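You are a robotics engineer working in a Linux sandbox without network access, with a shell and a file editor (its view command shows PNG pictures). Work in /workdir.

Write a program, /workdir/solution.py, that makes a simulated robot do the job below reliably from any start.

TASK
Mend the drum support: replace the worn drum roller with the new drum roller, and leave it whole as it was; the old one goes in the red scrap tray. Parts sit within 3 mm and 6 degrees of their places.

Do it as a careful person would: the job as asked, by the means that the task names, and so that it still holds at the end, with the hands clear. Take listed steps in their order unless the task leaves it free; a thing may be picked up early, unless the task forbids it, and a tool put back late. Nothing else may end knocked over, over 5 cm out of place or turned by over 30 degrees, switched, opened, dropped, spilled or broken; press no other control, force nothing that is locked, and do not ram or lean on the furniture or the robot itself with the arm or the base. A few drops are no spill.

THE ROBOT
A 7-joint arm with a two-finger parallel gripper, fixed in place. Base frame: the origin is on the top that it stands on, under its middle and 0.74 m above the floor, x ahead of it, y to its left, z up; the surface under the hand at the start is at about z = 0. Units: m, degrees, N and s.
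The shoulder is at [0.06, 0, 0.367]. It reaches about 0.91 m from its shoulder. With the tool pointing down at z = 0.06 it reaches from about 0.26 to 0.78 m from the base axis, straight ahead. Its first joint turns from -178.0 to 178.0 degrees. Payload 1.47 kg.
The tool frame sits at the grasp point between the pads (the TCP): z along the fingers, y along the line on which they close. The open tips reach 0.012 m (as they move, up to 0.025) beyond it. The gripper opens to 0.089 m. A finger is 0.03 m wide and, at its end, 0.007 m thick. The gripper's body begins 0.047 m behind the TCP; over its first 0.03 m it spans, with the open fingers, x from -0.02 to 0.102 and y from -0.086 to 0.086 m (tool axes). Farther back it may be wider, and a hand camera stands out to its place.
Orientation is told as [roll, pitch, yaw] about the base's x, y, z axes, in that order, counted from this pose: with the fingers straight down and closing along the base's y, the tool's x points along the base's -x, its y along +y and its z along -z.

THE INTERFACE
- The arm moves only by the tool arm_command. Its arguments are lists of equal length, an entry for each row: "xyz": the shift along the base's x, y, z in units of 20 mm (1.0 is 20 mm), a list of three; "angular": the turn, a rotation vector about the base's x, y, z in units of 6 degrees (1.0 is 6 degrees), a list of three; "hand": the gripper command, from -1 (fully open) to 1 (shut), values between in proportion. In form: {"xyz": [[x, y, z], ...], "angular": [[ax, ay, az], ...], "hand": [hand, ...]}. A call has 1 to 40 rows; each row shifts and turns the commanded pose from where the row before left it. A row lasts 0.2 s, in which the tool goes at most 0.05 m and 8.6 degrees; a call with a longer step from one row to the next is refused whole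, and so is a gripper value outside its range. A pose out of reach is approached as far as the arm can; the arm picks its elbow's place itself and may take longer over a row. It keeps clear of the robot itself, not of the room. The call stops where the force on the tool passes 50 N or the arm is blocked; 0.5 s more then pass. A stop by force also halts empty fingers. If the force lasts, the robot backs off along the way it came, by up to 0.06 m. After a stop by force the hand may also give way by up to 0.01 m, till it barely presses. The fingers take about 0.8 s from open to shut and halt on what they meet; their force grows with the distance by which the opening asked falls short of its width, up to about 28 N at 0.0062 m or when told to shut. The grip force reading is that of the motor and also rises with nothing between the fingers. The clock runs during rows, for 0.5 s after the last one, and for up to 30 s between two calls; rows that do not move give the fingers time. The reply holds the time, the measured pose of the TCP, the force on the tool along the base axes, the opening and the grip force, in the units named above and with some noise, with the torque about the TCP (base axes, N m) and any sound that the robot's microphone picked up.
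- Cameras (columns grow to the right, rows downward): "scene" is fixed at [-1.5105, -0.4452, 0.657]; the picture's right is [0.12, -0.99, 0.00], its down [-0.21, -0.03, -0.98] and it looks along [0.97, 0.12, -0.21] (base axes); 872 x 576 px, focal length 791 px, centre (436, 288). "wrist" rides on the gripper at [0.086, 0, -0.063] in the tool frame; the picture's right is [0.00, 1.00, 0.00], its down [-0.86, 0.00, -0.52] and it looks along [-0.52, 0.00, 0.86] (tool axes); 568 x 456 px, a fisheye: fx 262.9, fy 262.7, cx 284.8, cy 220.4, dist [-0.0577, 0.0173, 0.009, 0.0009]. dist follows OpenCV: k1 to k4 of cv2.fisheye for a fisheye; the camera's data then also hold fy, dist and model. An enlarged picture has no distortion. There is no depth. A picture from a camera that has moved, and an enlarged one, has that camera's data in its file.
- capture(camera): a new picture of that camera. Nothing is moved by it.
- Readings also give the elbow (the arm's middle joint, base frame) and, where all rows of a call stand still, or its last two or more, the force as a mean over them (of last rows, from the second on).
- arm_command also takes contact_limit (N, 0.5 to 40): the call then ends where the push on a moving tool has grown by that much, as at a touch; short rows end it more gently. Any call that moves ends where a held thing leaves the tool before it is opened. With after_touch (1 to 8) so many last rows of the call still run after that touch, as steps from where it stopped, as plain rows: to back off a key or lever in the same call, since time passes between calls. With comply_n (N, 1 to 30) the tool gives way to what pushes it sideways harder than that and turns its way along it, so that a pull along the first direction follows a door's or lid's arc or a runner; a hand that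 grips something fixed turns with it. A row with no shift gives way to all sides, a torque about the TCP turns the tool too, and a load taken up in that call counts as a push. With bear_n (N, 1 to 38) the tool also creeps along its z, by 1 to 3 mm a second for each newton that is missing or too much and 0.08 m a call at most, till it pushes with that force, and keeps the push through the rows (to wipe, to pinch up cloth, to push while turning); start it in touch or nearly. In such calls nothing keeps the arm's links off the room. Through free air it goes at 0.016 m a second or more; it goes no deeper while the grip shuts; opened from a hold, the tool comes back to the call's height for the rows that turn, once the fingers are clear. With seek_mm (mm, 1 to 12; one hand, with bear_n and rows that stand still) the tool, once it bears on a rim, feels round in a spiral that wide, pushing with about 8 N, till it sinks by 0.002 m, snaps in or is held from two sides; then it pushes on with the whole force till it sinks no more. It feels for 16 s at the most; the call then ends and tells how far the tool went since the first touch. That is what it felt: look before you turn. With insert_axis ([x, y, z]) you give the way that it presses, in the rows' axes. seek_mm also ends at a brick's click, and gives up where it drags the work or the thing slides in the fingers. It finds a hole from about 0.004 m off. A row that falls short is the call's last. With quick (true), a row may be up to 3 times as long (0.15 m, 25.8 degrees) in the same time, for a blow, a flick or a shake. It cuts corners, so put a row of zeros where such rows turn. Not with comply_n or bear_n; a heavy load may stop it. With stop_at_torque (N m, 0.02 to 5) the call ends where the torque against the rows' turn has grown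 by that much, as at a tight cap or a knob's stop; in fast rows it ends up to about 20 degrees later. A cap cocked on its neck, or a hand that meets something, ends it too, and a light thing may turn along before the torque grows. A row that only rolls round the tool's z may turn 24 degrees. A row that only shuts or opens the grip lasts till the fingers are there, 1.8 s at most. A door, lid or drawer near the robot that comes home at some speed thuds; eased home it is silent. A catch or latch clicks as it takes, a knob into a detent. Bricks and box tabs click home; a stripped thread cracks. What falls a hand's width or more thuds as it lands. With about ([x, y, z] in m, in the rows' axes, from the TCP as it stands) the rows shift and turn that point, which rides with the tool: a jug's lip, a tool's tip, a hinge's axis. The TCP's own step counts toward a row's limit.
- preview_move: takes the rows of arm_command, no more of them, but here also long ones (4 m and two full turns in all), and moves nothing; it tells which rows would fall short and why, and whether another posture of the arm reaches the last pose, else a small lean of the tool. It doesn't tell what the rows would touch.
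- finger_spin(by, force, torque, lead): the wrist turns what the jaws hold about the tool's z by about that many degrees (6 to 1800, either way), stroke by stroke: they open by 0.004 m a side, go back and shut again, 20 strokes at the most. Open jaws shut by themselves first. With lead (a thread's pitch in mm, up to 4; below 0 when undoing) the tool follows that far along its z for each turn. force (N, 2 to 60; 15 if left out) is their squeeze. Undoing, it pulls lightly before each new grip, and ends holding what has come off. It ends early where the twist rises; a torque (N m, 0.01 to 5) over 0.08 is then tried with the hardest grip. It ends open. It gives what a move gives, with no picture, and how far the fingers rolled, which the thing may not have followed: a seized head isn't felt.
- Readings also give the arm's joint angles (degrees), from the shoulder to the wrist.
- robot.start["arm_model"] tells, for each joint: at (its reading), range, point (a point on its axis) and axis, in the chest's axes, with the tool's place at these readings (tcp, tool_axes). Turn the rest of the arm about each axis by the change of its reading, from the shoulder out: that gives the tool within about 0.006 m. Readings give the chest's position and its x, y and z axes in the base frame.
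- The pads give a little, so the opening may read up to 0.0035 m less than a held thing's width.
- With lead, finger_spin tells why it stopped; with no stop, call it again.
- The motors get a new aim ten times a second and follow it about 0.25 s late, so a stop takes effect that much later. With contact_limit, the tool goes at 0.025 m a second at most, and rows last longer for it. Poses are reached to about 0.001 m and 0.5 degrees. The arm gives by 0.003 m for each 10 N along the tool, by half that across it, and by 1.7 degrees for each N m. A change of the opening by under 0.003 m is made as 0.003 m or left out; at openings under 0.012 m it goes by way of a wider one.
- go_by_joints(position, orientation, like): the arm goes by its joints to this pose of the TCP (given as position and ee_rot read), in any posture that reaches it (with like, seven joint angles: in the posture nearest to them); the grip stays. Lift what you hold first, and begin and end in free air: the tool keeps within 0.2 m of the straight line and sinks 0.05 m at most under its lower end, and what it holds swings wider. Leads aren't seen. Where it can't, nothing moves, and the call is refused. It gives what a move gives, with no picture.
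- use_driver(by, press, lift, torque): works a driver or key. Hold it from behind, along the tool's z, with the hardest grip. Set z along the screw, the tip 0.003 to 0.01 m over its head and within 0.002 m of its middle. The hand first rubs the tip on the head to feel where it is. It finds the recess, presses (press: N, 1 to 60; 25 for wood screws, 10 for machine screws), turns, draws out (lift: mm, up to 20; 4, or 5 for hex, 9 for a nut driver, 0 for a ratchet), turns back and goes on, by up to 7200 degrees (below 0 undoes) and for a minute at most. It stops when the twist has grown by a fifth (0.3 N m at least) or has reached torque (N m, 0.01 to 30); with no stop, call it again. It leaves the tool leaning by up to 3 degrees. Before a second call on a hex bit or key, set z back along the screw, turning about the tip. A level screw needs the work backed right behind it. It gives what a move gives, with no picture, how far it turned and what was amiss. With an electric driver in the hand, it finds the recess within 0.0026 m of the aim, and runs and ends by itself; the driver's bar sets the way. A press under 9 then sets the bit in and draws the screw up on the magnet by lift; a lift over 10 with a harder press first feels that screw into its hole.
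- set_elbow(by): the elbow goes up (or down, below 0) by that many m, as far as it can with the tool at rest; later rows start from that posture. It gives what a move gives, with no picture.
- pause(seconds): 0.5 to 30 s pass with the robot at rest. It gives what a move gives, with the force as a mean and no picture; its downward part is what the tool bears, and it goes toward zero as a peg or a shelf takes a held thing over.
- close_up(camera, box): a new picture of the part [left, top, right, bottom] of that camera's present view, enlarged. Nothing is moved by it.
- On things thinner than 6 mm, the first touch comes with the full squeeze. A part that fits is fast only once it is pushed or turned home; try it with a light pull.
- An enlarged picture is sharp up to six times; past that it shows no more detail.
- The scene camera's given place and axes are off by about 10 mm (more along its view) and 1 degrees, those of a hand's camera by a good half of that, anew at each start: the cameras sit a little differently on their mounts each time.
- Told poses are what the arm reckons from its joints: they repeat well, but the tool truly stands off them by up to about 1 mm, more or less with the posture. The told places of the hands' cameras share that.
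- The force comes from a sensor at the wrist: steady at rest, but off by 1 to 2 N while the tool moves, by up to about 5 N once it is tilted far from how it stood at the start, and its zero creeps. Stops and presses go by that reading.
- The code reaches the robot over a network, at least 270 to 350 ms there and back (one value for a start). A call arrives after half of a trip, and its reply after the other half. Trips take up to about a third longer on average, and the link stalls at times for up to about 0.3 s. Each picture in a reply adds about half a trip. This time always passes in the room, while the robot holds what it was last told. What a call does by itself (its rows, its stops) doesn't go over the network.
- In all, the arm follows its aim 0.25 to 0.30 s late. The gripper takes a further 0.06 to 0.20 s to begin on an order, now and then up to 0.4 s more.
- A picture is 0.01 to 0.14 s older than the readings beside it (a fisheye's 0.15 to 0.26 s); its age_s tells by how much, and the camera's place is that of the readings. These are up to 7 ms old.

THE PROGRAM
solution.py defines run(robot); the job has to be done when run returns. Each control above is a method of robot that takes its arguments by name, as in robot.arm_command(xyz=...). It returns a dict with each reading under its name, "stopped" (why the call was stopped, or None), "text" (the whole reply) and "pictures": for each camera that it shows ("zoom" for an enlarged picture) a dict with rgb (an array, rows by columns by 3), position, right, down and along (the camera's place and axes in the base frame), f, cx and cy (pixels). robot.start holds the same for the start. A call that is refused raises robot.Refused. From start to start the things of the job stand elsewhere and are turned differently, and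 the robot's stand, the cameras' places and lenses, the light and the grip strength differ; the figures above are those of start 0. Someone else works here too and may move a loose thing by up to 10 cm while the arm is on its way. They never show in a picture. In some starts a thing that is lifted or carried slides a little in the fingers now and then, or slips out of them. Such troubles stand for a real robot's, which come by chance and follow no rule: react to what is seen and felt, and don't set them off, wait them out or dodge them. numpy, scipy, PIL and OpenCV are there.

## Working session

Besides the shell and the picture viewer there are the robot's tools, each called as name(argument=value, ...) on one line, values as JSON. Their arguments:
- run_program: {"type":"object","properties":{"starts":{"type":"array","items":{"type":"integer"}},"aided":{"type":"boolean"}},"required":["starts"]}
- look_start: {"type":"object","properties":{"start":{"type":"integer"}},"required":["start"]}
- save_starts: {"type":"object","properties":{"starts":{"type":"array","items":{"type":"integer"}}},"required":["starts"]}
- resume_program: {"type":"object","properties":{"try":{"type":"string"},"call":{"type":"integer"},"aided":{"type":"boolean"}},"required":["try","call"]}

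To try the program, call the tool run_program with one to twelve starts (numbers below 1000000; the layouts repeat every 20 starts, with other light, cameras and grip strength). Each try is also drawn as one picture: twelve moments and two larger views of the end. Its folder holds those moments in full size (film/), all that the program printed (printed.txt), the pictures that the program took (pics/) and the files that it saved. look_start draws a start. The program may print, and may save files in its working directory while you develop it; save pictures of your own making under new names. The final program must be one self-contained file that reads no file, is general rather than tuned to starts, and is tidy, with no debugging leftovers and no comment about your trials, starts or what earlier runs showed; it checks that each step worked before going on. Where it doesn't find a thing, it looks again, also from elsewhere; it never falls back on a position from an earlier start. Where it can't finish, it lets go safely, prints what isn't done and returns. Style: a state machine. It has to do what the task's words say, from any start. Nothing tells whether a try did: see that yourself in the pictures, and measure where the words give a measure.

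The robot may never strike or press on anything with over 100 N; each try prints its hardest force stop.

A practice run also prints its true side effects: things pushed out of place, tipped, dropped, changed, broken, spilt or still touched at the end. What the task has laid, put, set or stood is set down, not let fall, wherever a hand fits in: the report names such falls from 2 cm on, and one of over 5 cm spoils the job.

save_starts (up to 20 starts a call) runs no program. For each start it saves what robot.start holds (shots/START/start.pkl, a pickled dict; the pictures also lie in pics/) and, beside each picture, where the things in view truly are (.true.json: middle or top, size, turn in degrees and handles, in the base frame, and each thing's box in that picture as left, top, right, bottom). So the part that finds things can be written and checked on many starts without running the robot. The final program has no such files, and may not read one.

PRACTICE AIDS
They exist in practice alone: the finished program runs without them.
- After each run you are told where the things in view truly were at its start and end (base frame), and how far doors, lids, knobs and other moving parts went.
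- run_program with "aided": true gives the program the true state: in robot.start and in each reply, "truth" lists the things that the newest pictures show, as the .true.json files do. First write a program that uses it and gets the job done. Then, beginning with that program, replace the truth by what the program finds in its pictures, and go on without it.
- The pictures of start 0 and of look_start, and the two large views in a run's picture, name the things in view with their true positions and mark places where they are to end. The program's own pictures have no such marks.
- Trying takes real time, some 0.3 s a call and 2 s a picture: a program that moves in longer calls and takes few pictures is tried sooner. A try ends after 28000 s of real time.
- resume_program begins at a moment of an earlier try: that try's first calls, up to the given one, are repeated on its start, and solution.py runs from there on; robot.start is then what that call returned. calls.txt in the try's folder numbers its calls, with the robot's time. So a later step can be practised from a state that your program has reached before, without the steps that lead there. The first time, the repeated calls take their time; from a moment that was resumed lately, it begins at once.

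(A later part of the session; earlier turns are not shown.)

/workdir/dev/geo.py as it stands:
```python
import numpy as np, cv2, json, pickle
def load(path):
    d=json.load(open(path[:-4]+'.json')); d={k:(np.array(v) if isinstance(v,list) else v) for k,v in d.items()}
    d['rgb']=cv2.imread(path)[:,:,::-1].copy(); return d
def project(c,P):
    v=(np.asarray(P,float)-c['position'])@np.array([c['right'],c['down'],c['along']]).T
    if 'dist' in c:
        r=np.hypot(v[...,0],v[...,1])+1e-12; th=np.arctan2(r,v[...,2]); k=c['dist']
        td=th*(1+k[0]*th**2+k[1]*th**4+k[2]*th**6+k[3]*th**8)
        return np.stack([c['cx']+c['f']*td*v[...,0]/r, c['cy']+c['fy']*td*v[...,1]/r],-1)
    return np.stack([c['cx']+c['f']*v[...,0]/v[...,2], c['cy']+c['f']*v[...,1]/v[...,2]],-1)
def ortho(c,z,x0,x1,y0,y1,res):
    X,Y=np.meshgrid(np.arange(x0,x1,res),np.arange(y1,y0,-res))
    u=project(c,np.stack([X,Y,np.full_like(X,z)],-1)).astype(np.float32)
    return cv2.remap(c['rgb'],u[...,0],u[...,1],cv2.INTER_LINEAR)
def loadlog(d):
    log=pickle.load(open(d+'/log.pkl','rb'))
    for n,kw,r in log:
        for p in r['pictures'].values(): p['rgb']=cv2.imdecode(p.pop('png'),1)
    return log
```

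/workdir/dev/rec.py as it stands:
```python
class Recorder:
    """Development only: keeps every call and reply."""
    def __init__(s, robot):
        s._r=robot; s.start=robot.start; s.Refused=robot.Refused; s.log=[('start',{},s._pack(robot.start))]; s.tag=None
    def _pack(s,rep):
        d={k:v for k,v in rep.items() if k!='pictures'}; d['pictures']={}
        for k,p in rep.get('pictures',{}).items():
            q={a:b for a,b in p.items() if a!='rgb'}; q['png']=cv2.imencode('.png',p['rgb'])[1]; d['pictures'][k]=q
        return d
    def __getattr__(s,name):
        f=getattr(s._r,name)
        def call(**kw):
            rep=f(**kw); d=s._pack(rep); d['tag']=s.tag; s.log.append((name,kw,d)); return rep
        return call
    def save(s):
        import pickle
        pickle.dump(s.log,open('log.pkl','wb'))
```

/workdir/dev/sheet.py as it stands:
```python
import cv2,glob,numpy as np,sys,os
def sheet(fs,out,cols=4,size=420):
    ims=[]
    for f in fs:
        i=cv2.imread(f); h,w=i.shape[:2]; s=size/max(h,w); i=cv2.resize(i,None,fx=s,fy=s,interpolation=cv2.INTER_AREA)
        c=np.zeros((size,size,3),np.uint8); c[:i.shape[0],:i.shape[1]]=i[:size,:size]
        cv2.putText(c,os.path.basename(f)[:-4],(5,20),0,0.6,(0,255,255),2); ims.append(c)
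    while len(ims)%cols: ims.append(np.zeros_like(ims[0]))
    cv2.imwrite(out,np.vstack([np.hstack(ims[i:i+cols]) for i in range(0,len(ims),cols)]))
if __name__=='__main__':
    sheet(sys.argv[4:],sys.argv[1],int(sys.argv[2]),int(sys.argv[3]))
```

View /tmp/a.png

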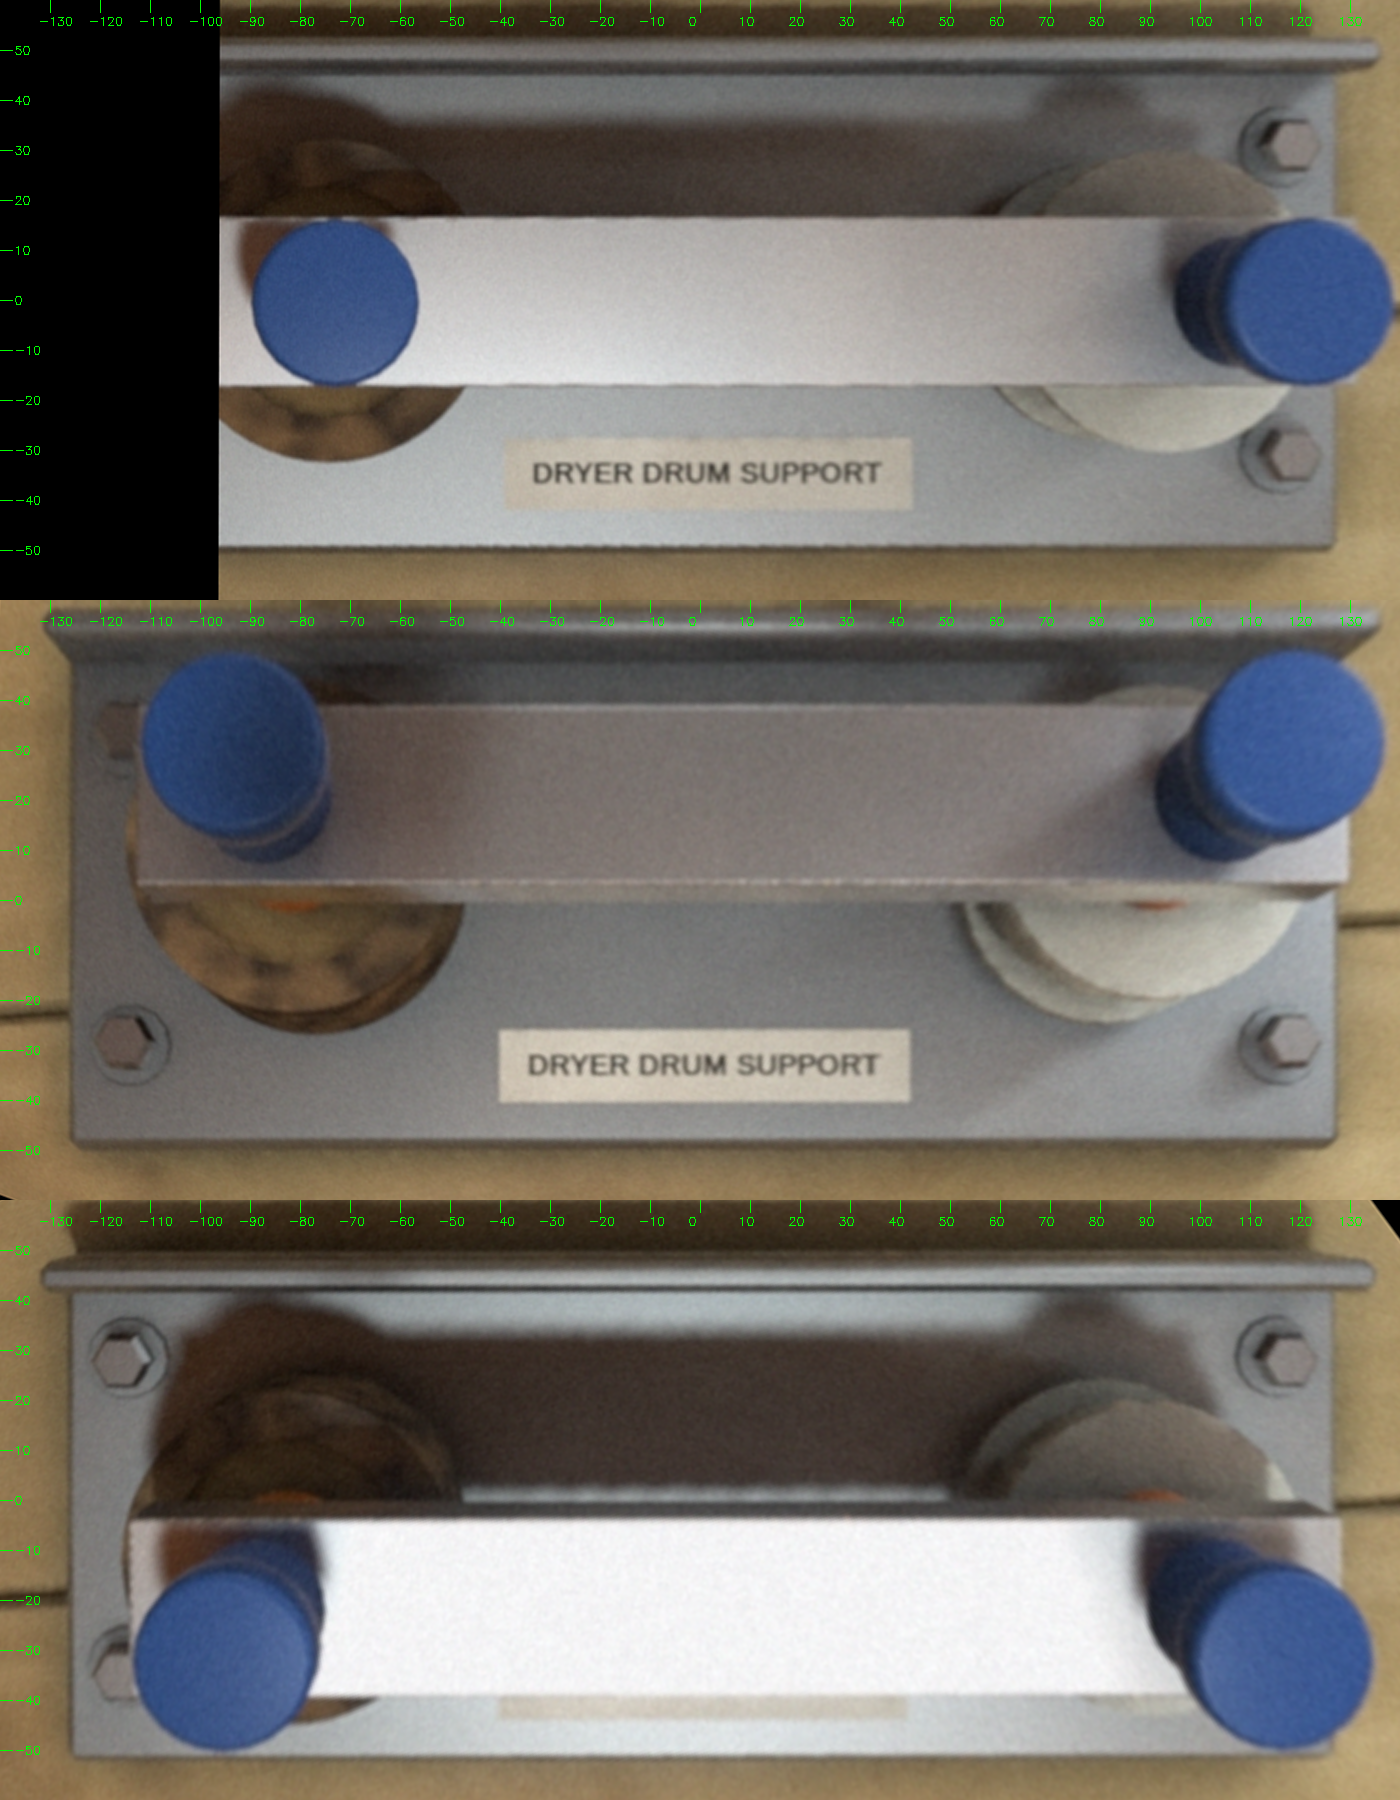

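```bash
mkdir -p /workdir/src; cd /workdir/src; cat > 10_geometry.py <<'E'
import itertools
from dataclasses import dataclass, field

import cv2
import numpy as np
from scipy.optimize import least_squares
from scipy.spatial.transform import Rotation

# ---------------------------------------------------------------- geometry
# Lengths are in metres and angles in degrees. A pose is a 4 x 4 matrix.

UP = np.array([0.0, 0.0, 1.0])
DOWNWARD = np.diag([-1.0, 1.0, -1.0])


def norm(v):
    return np.linalg.norm(v, axis=-1)


def unit(v):
    return v / (norm(v)[..., None] + 1e-12)


def wrap(angle, period=360):
    return (angle + period / 2) % period - period / 2


def heading(v):
    return np.degrees(np.arctan2(v[1], v[0]))


def turn(x=0.0, y=0.0, z=0.0):
    return Rotation.from_rotvec([x, y, z], degrees=True).as_matrix()


def pose(at=(0, 0, 0), axes=np.eye(3)):
    result = np.eye(4)
    result[:3, :3], result[:3, 3] = axes, at
    return result


def shifted(start, by):
    return pose(by) @ start


def at_height(start, z):
    return shifted(start, (z - start[2, 3]) * UP)


def apply(frame, points):
    return np.asarray(points, float) @ frame[:3, :3].T + frame[:3, 3]


def apart(a, b):
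    """The level distance between two poses."""
    return norm(a[:2, 3] - b[:2, 3])


def lean(frame):
    return np.degrees(np.arccos(np.clip(frame[2, 2], -1, 1)))


# An edge model is an array of (point, tangent) pairs.

def ring(radius, z, at=(0, 0), count=48):
    angles = np.arange(count) * 2 * np.pi / count
    c, s = np.cos(angles), np.sin(angles)
    points = np.column_stack([at[0] + radius * c, at[1] + radius * s, np.full(count, z)])
    return np.stack([points, np.column_stack([-s, c, 0 * c])], 1)


def line(start, end, spacing=0.004):
    start, end = np.array(start, float), np.array(end, float)
    count = max(3, int(norm(end - start) / spacing))
    points = start + ((np.arange(count) + 0.5) / count)[:, None] * (end - start)
    return np.stack([points, np.tile(unit(end - start), (count, 1))], 1)


def oblong(half_x, half_y, z, at=(0, 0), spacing=0.004):
    corners = [(at[0] + i * half_x, at[1] + j * half_y, z) for i, j in ((1, 1), (-1, 1), (-1, -1), (1, -1))]
    return np.concatenate([line(corners[k - 1], corners[k], spacing) for k in range(4)])


def placed(frame, edges):
    return np.stack([apply(frame, edges[:, 0]), edges[:, 1] @ frame[:3, :3].T], 1)
E
cat > 20_view.py <<'E'


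# ---------------------------------------------------------------- pictures

class View:
    """A picture of the wrist camera, with the camera's place corrected by its mount error."""

    def __init__(self, picture, tool, mount):
        self.picture, self.tool = picture, tool
        self.rgb = cv2.GaussianBlur(picture["rgb"].astype(np.float32), (0, 0), 0.8)
        self.centre = np.array([picture["cx"], picture["cy"]])
        self.focal = np.array([picture["f"], picture.get("fy", picture["f"])])
        self.dist = picture.get("dist")
        self.remount(mount)

    def remount(self, mount):
        """Mount: a shift and a rotation vector, both along the tool's axes."""
        told = np.column_stack([self.picture[name] for name in ("right", "down", "along")])
        self.mount = mount
        self.axes = turn(*self.tool[:3, :3] @ mount[3:]) @ told
        self.origin = self.picture["position"] + self.tool[:3, :3] @ mount[:3]

    def bend(self, angle):
        return angle * np.polyval([*self.dist[::-1], 1.0], angle ** 2)

    def project(self, points):
        v = (np.asarray(points, float) - self.origin) @ self.axes
        if self.dist is None:
            return self.centre + self.focal * v[..., :2] / np.maximum(v[..., 2:], 1e-4)
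        angle = np.arctan2(norm(v[..., :2])[..., None], v[..., 2:])
        return self.centre + self.focal * unit(v[..., :2]) * self.bend(angle)

    def on_level(self, pixels, z):
        q = (np.asarray(pixels, float) - self.centre) / self.focal
        off, angles = norm(q)[..., None], np.linspace(0, 1.5, 600)
        angle = np.arctan(off) if self.dist is None else np.interp(off, self.bend(angles), angles)
        rays = np.concatenate([unit(q) * np.sin(angle), np.cos(angle)], -1) @ self.axes.T
        return self.origin + rays * (z - self.origin[2]) / np.minimum(rays[..., 2:], -1e-3)

    def scale(self, points):
        """Pixels per metre at these points."""
        return self.focal[0] / norm(points - self.origin)

    def colours(self, pixels):
        grid = np.atleast_3d(pixels.T).T.astype(np.float32)
        found = cv2.remap(self.rgb, grid[..., 0], grid[..., 1], cv2.INTER_LINEAR, borderMode=cv2.BORDER_REPLICATE)
        return found.reshape(*pixels.shape[:-1], 3)

    def shows(self, pixels, margin=3):
        return np.all((pixels > margin) & (pixels < np.array(self.rgb.shape[1::-1]) - 1 - margin), -1)

    def silhouette(self, frame, edges):
        """Those of the edges that form the outline of a convex body."""
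        pixels = self.project(apply(frame, edges[:, 0]))
        return edges[cv2.convexHull(pixels.astype(np.float32), returnPoints=False)[:, 0]]

    def nearest_edges(self, edges, reach):
        """For each model edge: the picture's edge within reach, its normal and its weight."""
        pixels = self.project(edges[:, 0])
        along = unit(self.project(edges[:, 0] + 1e-4 * edges[:, 1]) - pixels)
        across = along[:, ::-1] * [1, -1]
        width = max(2.5, reach * np.median(self.scale(edges[:, 0])))
        steps = np.arange(-np.ceil(width) - 1, np.ceil(width) + 1.1, 0.5)
        probes = pixels[:, None] + steps[:, None] * across[:, None]
        shade = np.sqrt(10 + sum(self.colours(probes + k * along[:, None]) for k in (-1.5, 0, 1.5)) / 3)
        slope = norm(shade[:, 2:] - shade[:, :-2])
        before, middle, after, steps = slope[:, :-2], slope[:, 1:-1], slope[:, 2:], steps[2:-2]
        peaks = middle * ((middle >= before) & (middle >= after))
        best = np.arange(len(pixels)), np.argmax(peaks * np.exp(-0.5 * (steps / width) ** 2), 1)
        curve = np.minimum(before[best] - 2 * middle[best] + after[best], -1e-6)
        offset = steps[best[1]] + 0.25 * np.clip((before[best] - after[best]) / curve, -2, 2)
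        weight = np.clip(peaks[best] / 0.5, 0, 1) * self.shows(pixels, width + 2)
        return pixels + offset[:, None] * across, across, weight
E
cat > /tmp/lib.py <<'E'
import sys,glob,pickle; sys.path.insert(0,'/workdir/dev')
from geo import loadlog
for _f in sorted(glob.glob('/workdir/src/[0-9]*.py')): exec(compile(open(_f).read(),_f,'exec'))
np.set_printoptions(linewidth=200,suppress=True)
def tool_pose(r): return pose(r['position'],Rotation.from_euler('xyz',r['ee_rot'],degrees=True).as_matrix()@DOWNWARD)
def logviews(log,tags=None,mount=np.zeros(6)):
    out=[]
    for i,(n,kw,r) in enumerate(log):
        if 'ee_rot' in r: last=r
        for k,p in r['pictures'].items():
            if k!='scene' and (tags is None or r.get('tag') in tags):
                v=View(p,tool_pose(last),mount); v.tag=r.get('tag'); v.rep=last; v.i=i; v.truth=r.get('truth'); out.append(v)
    return out
def draw(v,edges,im=None,col=(0,255,0),k=1):
    if im is None: im=cv2.resize(v.picture['rgb'][:,:,::-1].copy(),None,fx=k,fy=k,interpolation=cv2.INTER_CUBIC)
    px=v.project(edges[:,0]) if edges.ndim==3 else edges
    for p in px:
        if np.all(np.abs(p)<5000): cv2.circle(im,tuple(int(q) for q in np.round(((p+0.5)*k-0.5)*16)),14,col,-1,cv2.LINE_AA,4)
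    return im
def grid(ims,cols,out='/tmp/a.png',size=None):
    h=max(i.shape[0] for i in ims); w=max(i.shape[1] for i in ims)
    ims=[cv2.copyMakeBorder(i,0,h-i.shape[0],0,w-i.shape[1],0) for i in ims]
    while len(ims)%cols: ims.append(np.zeros_like(ims[0]))
    g=np.vstack([np.hstack(ims[i:i+cols]) for i in range(0,len(ims),cols)])
    if size: g=cv2.resize(g,None,fx=size/g.shape[1],fy=size/g.shape[1],interpolation=cv2.INTER_AREA)
    cv2.imwrite(out,g)
E
cat > /tmp/t6.py <<'E'
exec(open('/tmp/lib.py').read())
cal=pickle.load(open('/tmp/cal.pkl','rb'))
names='pz px py lx ly lw lh wx wy wr wz cr cz lipy lipz'.split()
g0=np.array([0.010,0.125,0.05,0,-0.034,0.04,0.007,0.112,0.03,0.0075,0.0115,0.0129,0.082,0.047,0.022])
def model(g,v,T,sel=None):
    G=dict(zip(names,g))
    parts=[line((-0.12,-G['py'],G['pz']),(0.12,-G['py'],G['pz'])),line((-G['px'],-0.045,G['pz']),(-G['px'],0.04,G['pz'])),line((G['px'],-0.045,G['pz']),(G['px'],0.04,G['pz']))]
    parts+=[line((G['lx']+a*G['lw'],G['ly']+b*G['lh'],G['pz']),(G['lx']+c*G['lw'],G['ly']+d*G['lh'],G['pz']),0.002 if a==c else 0.0041) for a,b,c,d in ((1,1,-1,1),(1,-1,-1,-1))]
    parts+=[line((G['lx']+a*G['lw'],G['ly']-0.006,G['pz']),(G['lx']+a*G['lw'],G['ly']+0.006,G['pz']),0.0014) for a in (1,-1)]
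    parts+=[ring(G['wr'],G['wz'],(a*G['wx'],b*G['wy']),16) for a in (1,-1) for b in (1,-1)]
    e=np.concatenate(parts); n=len(e)
    caps=[np.concatenate([ring(r,z,(a*0.075,0),72) for r,z in ((G['cr'],G['cz']-0.005),(G['cr'],G['cz']),(G['cr']-0.001,G['cz']+0.001))]) for a in (-1,1)]
    e=np.concatenate([e,*caps])
    if sel is None:
        sel=list(range(n))
        for k,c in enumerate(caps): sel+=list(n+k*216+cv2.convexHull(v.project(apply(T,c[:,0])).astype(np.float32),returnPoints=False)[:,0])
    return e[sel],sel
for s in (1,2,3,4,7,9,13):
    x=cal[s]; log=loadlog(f'/workdir/runs/007_start{s}')
    m0=np.r_[x[:3],np.degrees(x[3:6])]; vs=logviews(log,('cal','hover'),m0)[:5]
    A,B=x[6:8],x[8:10]
    p0=np.r_[m0,(A+B)/2,heading(B-A),g0]; sig=np.r_[[0.003]*3,[0.4]*3,0.002,0.002,0.5,[0.002]*len(g0)]
    u=np.zeros(len(p0))
    def setup(u):
        p=p0+u*sig
        for v in vs: v.remount(p[:6])
        return pose([*p[6:8],0],turn(z=p[8])),p[9:]
    for reach in (0.0015,0.001,0.0006):
        T,g=setup(u); M=[]
        for v in vs:
            e,sel=model(g,v,T); e=placed(T,e); M.append((sel,*v.nearest_edges(e,reach),v.scale(e[:,0])))
        def res(u):
            T,g=setup(u); out=[u*0.5]
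            for v,(sel,tg,nr,w,sc) in zip(vs,M):
                m=np.sum((v.project(apply(T,model(g,v,T,sel)[0][:,0]))-tg)*nr,1)/sc/(reach/4)
                out.append(w*np.sign(m)*np.sqrt(np.log1p(m*m)))
            return np.concatenate(out)
        u=least_squares(res,u,max_nfev=15).x
    p=p0+u*sig
    print(s,np.round(p[:3]*1000,1),np.round(p[3:6],2),'|',' '.join('%s %.1f'%(n,q*1000) for n,q in zip(names,p[9:-2])))
T,g=setup(u); grid([draw(v,placed(T,model(g,v,T)[0])) for v in vs[:4]],2)
E
python /tmp/t6.py
```

```text
1 [-2.6 -4.  -2. ] [ 0.51  0.4  -0.31] | pz 8.1 px 125.3 py 50.0 lx 0.9 ly -34.5 lw 40.8 lh 7.1 wx 112.1 wy 30.1 wr 8.0 wz 12.3 cr 12.9 cz 82.6
2 [-4.8  1.2 -5.2] [ 0.62 -0.16  0.21] | pz 12.5 px 123.1 py 48.3 lx 0.1 ly -34.1 lw 40.2 lh 7.1 wx 111.9 wy 30.1 wr 8.1 wz 13.0 cr 12.8 cz 82.7
3 [-3.2  0.8  8.6] [0.08 0.39 0.14] | pz 6.3 px 123.3 py 48.5 lx 0.2 ly -34.2 lw 40.0 lh 7.1 wx 111.8 wy 30.4 wr 7.8 wz 7.1 cr 12.8 cz 77.2
4 [-1.3 -2.3  6.4] [ 0.32 -0.29  0.34] | pz 10.2 px 123.3 py 48.2 lx 0.2 ly -34.1 lw 40.1 lh 7.0 wx 111.9 wy 30.0 wr 8.1 wz 11.2 cr 12.8 cz 80.5
7 [ 3.3  3.  -2.1] [-0.04  0.   -0.29] | pz 9.6 px 123.7 py 48.2 lx -0.0 ly -34.1 lw 40.1 lh 7.0 wx 112.2 wy 30.0 wr 8.0 wz 9.4 cr 12.9 cz 79.9
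9 [-2.6  0.9  1.4] [ 0.33 -0.13 -0.63] | pz 12.8 px 123.4 py 48.4 lx -0.2 ly -34.3 lw 40.2 lh 7.1 wx 111.5 wy 30.0 wr 7.6 wz 14.4 cr 12.8 cz 83.4
13 [-9.5  0.7 -0.4] [-0.39 -0.04  0.21] | pz 5.3 px 125.9 py 49.8 lx -0.6 ly -34.4 lw 40.9 lh 7.1 wx 111.9 wy 29.9 wr 8.0 wz 9.7 cr 12.9 cz 79.3
```

View /tmp/a.png

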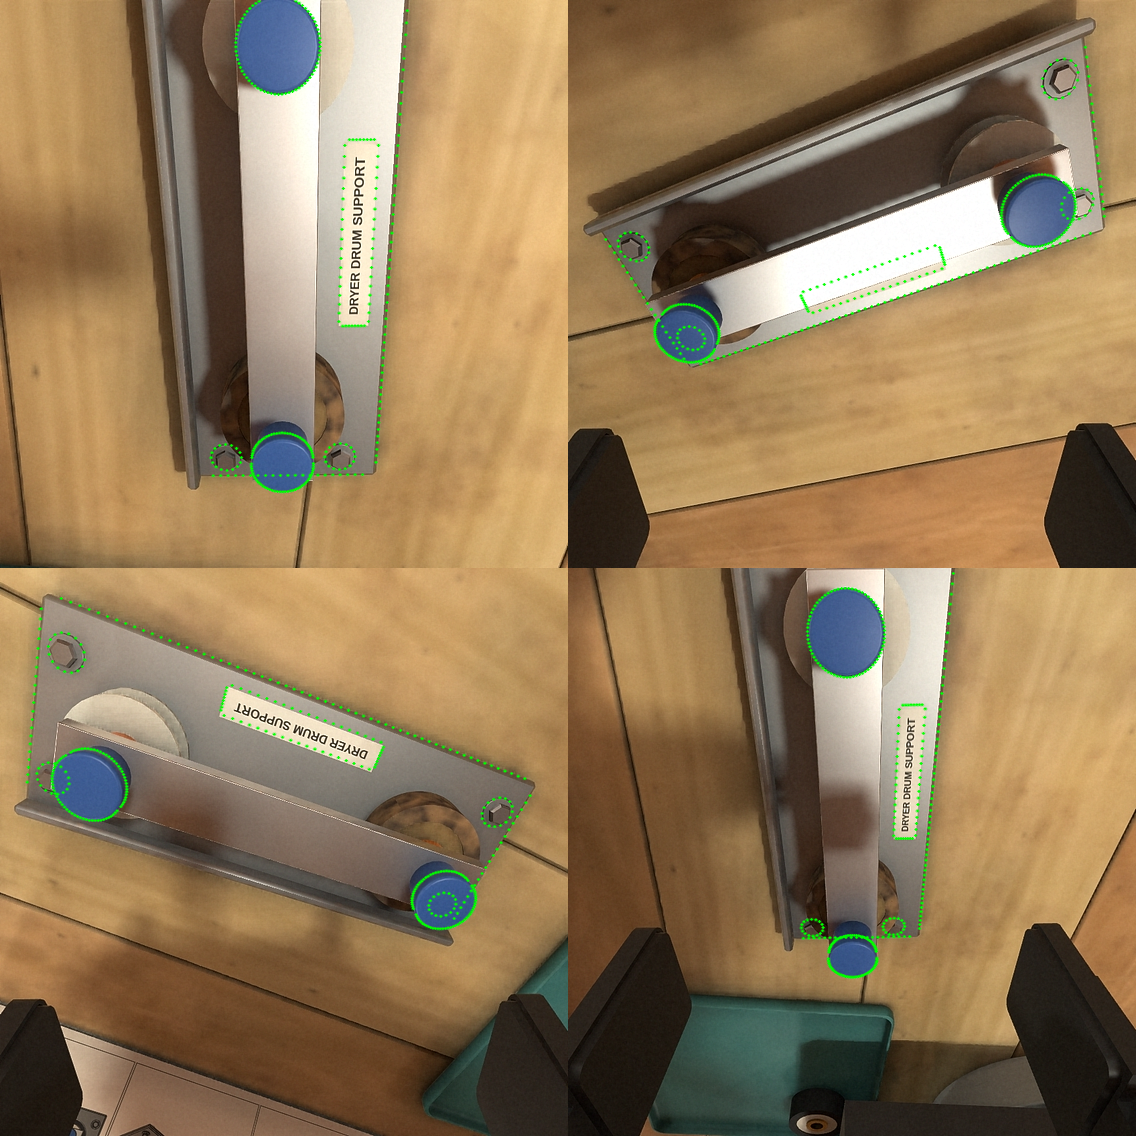

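```bash
cd /workdir/src; cat > 40_arm.py <<'E'


# ---------------------------------------------------------------- the arm

SHOULDER = np.array([0.06, 0.0])
FULL_GAP = 0.0887


class Setback(Exception):
    """A step did not work and may be tried again."""


class Slipped(Setback):
    """The held part has left the fingers."""


def polar(point):
    """Azimuth and radius of a point, seen from the shoulder."""
    return heading(point[:2] - SHOULDER), norm(point[:2] - SHOULDER)


def from_polar(azimuth, radius, z):
    return np.array([*SHOULDER, z]) + radius * turn(z=azimuth)[:, 0]


def hand_axes(yaw, tilt=0.0):
    """Fingers down, the camera towards yaw; a tilt swings the fingers towards the camera's side."""
    return turn(z=yaw) @ turn(y=-tilt) @ np.diag([1.0, -1.0, -1.0])


def tip_depth(gap):
    """How far the fingertips reach beyond the TCP at this opening."""
    return np.sqrt(0.055 ** 2 - (gap / 2 - 0.0089) ** 2) - 0.030


def route(start, end, step):
    """Poses from start to end that go round the shoulder and never wind the wrist up."""
    def split(frame):
        azimuth, radius = polar(frame[:3, 3])
        yaw = heading(frame[:3, 1]) + 90
        rest = Rotation.from_matrix(hand_axes(yaw).T @ frame[:3, :3]).as_rotvec(degrees=True)
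        return np.array([azimuth, radius, frame[2, 3], azimuth + wrap(yaw - azimuth), *rest])

    first, change = split(start), split(end) - split(start)
    length = norm([np.radians(change[0]) * (first[1] + max(change[1], 0)), *change[1:3]])
    count = int(max(1, np.ceil(length / step), np.ceil(norm(change[3:]) / 7)))
    stages = first + np.linspace(0, 1, count + 1)[:, None] * change
    return [pose(from_polar(*stage[:3]), hand_axes(stage[3]) @ turn(*stage[4:])) for stage in stages]


def rows_of(poses, hand):
    pairs = list(zip(poses, poses[1:]))
    turns = [Rotation.from_matrix(b[:3, :3] @ a[:3, :3].T).as_rotvec(degrees=True) for a, b in pairs]
    return {"xyz": [((b - a)[:3, 3] / 0.02).tolist() for a, b in pairs],
            "angular": [(angles / 6).tolist() for angles in turns], "hand": [hand] * len(pairs)}


class Arm:
    """Moves the tool and keeps its latest readings."""

    def __init__(self, robot):
        self.robot = robot
        self.held_width = None
        self.read(robot.start)
        self.aim = self.tool
        self.hand = float(np.clip(1 - 2 * self.gap / FULL_GAP, -1, 1))

    def read(self, reply):
        axes = Rotation.from_euler("xyz", reply["ee_rot"], degrees=True).as_matrix() @ DOWNWARD
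        self.tool = pose(reply["position"], axes)
        self.force = np.array(reply["wrist_force"], float)
        self.gap = reply["finger_gap"]
        self.text = reply.get("text", "")
        self.stopped = reply.get("stopped")

    def check_hold(self):
        if self.held_width and (self.gap < 0.5 * self.held_width or "left" in (self.stopped or "")):
            self.held_width = None
            raise Slipped("it slipped out of the fingers")

    def follow(self, poses, **options):
        """One call along these poses. The next starts from the measured pose, unless the tool is loaded."""
        before = self.force
        self.read(self.robot.arm_command(**rows_of(poses, self.hand), **options))
        loaded = max(norm(self.force), norm(before)) > 2.5 and norm((self.tool - poses[-1])[:3, 3]) < 0.015
        self.aim = poses[-1] if loaded and not self.stopped and "bear_n" not in options else self.tool
        self.check_hold()

    def move(self, target, step=0.035, still=0, **options):
        """Goes to a pose; tells whether it got there without a stop."""
        poses = route(self.aim, target, step) + [target] * still
        for first in range(0, len(poses) - 1, 40):
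            self.follow(poses[first:first + 41], **options)
            if self.stopped:
                return False
        return True

    def go(self, target, still=0):
        """Goes to a pose through free air."""
        if not self.move(target, still=still):
            raise Setback(f"the arm was stopped: {self.stopped}")

    def rise(self, z):
        if self.aim[2, 3] < z - 0.002:
            self.go(at_height(self.aim, z))

    def feel(self, target, force, step=0.002):
        """Goes slowly towards a pose; tells whether it touched something."""
        return not self.move(target, step, contact_limit=force)

    def swing(self, target):
        """Goes to a pose high above the bench and takes an elbow-up posture there."""
        azimuth = polar(target[:3, 3])[0]
        like = [azimuth, 0, 0, 110, 0, 70, wrap(azimuth - heading(target[:3, 1]) - 90)]
        angles = Rotation.from_matrix(target[:3, :3] @ DOWNWARD).as_euler("xyz", degrees=True)
        self.read(self.robot.go_by_joints(position=target[:3, 3].tolist(), orientation=angles.tolist(),
                                          like=[float(angle) for angle in like]))
        self.aim = self.tool
        self.check_hold()

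    def reaches(self, target):
        reply = self.robot.preview_move(**rows_of(route(self.aim, target, 0.1)[:41], self.hand))
        return "every row is in reach" in reply["text"]

    def set_gap(self, gap):
        self.held_width = None
        self.hand = float(np.clip(1 - 2 * gap / FULL_GAP, -1, 1))
        self.read(self.robot.arm_command(**rows_of([self.aim] * 2, self.hand)))
E
cat > /workdir/dev/build.sh <<'E'
#!/bin/bash
# usage: build.sh [extra files]  -> solution.py
cd /workdir; cat src/[0-9]*.py "$@" > solution.py; python -m py_compile solution.py && wc -l solution.py
E
chmod +x /workdir/dev/build.sh
cat > /tmp/exp.py <<'E'
import pickle
exec_rec=None
E
cat /workdir/dev/rec.py >> /tmp/exp.py
cat >> /tmp/exp.py <<'E'
def run(robot):
    robot=Recorder(robot)
    try: exp(robot)
    finally: robot.save()
def exp(robot):
    a=Arm(robot); print(a.tool.round(3))
    a.rise(0.15)
    first=View(robot.capture(camera='wrist')['pictures']['wrist'],a.tool,np.zeros(6))
    def zoom(P,half):
        u=first.project(apply(first.tool@np.linalg.inv(a.tool),P))
        robot.close_up(camera='wrist',box=[float(v) for v in (*(u-half),*(u+half))])
    for P in ((0.2821,0.2149,0.074),(0.427,0.2537,0.074)):
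        for off in ((0.086,0),(0.07,0.035)):
            R=hand_axes(15); t=np.array(P)-R@[*off,0]; t[2]=0.115
            a.go(pose(t,R),still=2); print(a.tool[:3,3]-t); zoom(P,48)
    a.go(pose(from_polar(0,0.42,0.25),hand_axes(0)))
    a.swing(pose(from_polar(0,0.42,0.25),hand_axes(0)))
    for az in (0,-80):
      for z in (0.03,0.08,0.13,0.2,0.32):
        out=[]
        for tilt,end in ((0,0.12),(-12,0.12),(0,0.9),(15,0.9),(30,0.9),(45,0.9)):
            r0=0.30 if end<0.5 else 0.60
            ps=[a.aim,pose(from_polar(az/2,0.42,0.25),hand_axes(az/2))]+[pose(from_polar(az,r,z),hand_axes(az,tilt)) for r in np.linspace(r0,end,31)]
            t=robot.preview_move(**rows_of(ps,a.hand))['text']
            import re
            m=re.search(r'rows? (\d+)',t)
            if az==0 and z==0.03 and tilt==0: print(t[:600])
            out.append((tilt,round(float(r0+(end-r0)*(int(m.group(1))-3)/30),3) if m else t[:30]))
        print(az,z,out)
E
/workdir/dev/build.sh /tmp/exp.py
```

```text
334 solution.py
```

resume_program(try="runs/004_start0", call=94)

```text
start 0: the program ran to its end; ended at 166 s after 71 calls; force stops 0; side effects: none; picture: runs/008_start0/film.png
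truly, at the start (base frame, m): support bracket middle [0.355, 0.234, 0.037], turned 15.0 degrees; new drum roller middle [0.01, 0.243, 0.016], turned -6.0 degrees; idler pulley middle [0.427, 0.254, 0.028], turned 15.0 degrees; keeper bar middle [0.355, 0.234, 0.057], turned 15.0 degrees; axle cap middle [0.282, 0.215, 0.073], turned 15.0 degrees; axle cap middle [0.427, 0.254, 0.073], turned 15.0 degrees; worn drum roller middle [0.282, 0.215, 0.028], turned 15.0 degrees; red scrap tray top [0.639, 0.261, 0.004], turned -2.0 degrees; drum support leaflet middle [0.344, 0.57, 0.133], turned 0.0 degrees
truly, at the end (base frame, m): support bracket middle [0.354, 0.234, 0.037], turned 15.0 degrees; new drum roller middle [0.01, 0.243, 0.016], turned -6.0 degrees; idler pulley middle [0.427, 0.254, 0.028], turned 15.0 degrees; keeper bar middle [0.323, 0.351, 0.005], turned 15.0 degrees; axle spacer middle [0.49, 0.158, 0.006], turned 15.0 degrees; axle spacer middle [0.427, 0.254, 0.046], turned 15.0 degrees; axle cap middle [0.354, 0.12, 0.01], turned 15.0 degrees; axle cap middle [0.422, 0.138, 0.01], turned 15.0 degrees; worn drum roller middle [0.639, 0.262, 0.016], turned 15.0 degrees; red scrap tray top [0.639, 0.261, 0.004], turned -2.0 degrees; scrap tray middle [0.639, 0.261, 0.015], turned -2.0 degrees
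truly, parts that move: brown mailing carton back wall turns from 90 (shut) to 0 (open) degrees: 178 at the start, 178 to 178 on the way, 178 at the end; brown mailing carton back bottom flap turns from 90 (shut) to 0 (open) degrees: 0 at the start, 0 to 0 on the way, 0 at the end; brown mailing carton back top flap turns from 90 (shut) to 0 (open) degrees: 0 at the start, 0 to 0 on the way, 0 at the end
[[ 0.965  0.264 -0.004  0.355]
 [ 0.264 -0.965  0.002  0.235]
 [-0.003 -0.003 -1.     0.25 ]
 [ 0.     0.     0.     1.   ]]
[-0.00023038  0.00025844 -0.0001    ]
[ 0.00027347  0.00030993 -0.0002    ]
[-3.03789391e-05 -8.41562121e-04 -2.00000000e-04]
[-3.26525581e-04 -9.00707629e-05 -2.00000000e-04]
would fall short: row 30, 31, 32 (row 30: the arm would meet the robot's body; short by 0.008 m and 0.0 degrees; no clear posture reaches the last pose from here; it does with the tool turned by [0.0, 15.0, 0.0] degrees about the base axes)
would fall short: row 15, 16, 17, 18, 19, 20, 21, 22, 23, 24, 25, 26, 27, 28, 29, 30, 31, 32 (row 15: the arm is stretched; short by 0.012 m and 0.0 degrees; no clear posture reaches the last pose from here)
0 0.03 [(0, 0.138), (-12, 0.132), (0, 0.72), (15, 0.77), (30, 0.82), (45, 0.84)]
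0 0.08 [(0, 0.162), (-12, 'every row is in reach'), (0, 0.72), (15, 0.78), (30, 0.83), (45, 0.85)]
0 0.13 [(0, 0.186), (-12, 0.126), (0, 0.72), (15, 0.78), (30, 0.83), (45, 0.86)]
0 0.2 [(0, 0.138), (-12, 'every row is in reach'), (0, 0.72), (15, 0.78), (30, 0.84), (45, 0.87)]
0 0.32 [(0, 'every row is in reach'), (-12, 'every row is in reach'), (0, 0.69), (15, 0.76), (30, 0.82), (45, 0.87)]
-80 0.03 [(0, 0.162), (-12, 0.15), (0, 0.72), (15, 0.77), (30, 0.82), (45, 0.84)]
-80 0.08 [(0, 0.162), (-12, 0.162), (0, 0.72), (15, 0.78), (30, 0.83), (45, 0.86)]
-80 0.13 [(0, 0.198), (-12, 0.156), (0, 0.72), (15, 0.78), (30, 0.83), (45, 0.87)]
-80 0.2 [(0, 0.18), (-12, 'every row is in reach'), (0, 0.72), (15, 0.78), (30, 0.84), (45, 0.88)]
-80 0.32 [(0, 'every row is in reach'), (-12, 'every row is in reach'), (0, 0.69), (15, 0.76), (30, 0.82), (45, 0.87)]
```

```bash
cd /workdir; python dev/sheet.py /tmp/s.png 2 568 $(ls runs/008_start0/pics/*zoom.png | tail -4)
```

```text
(no output)
```

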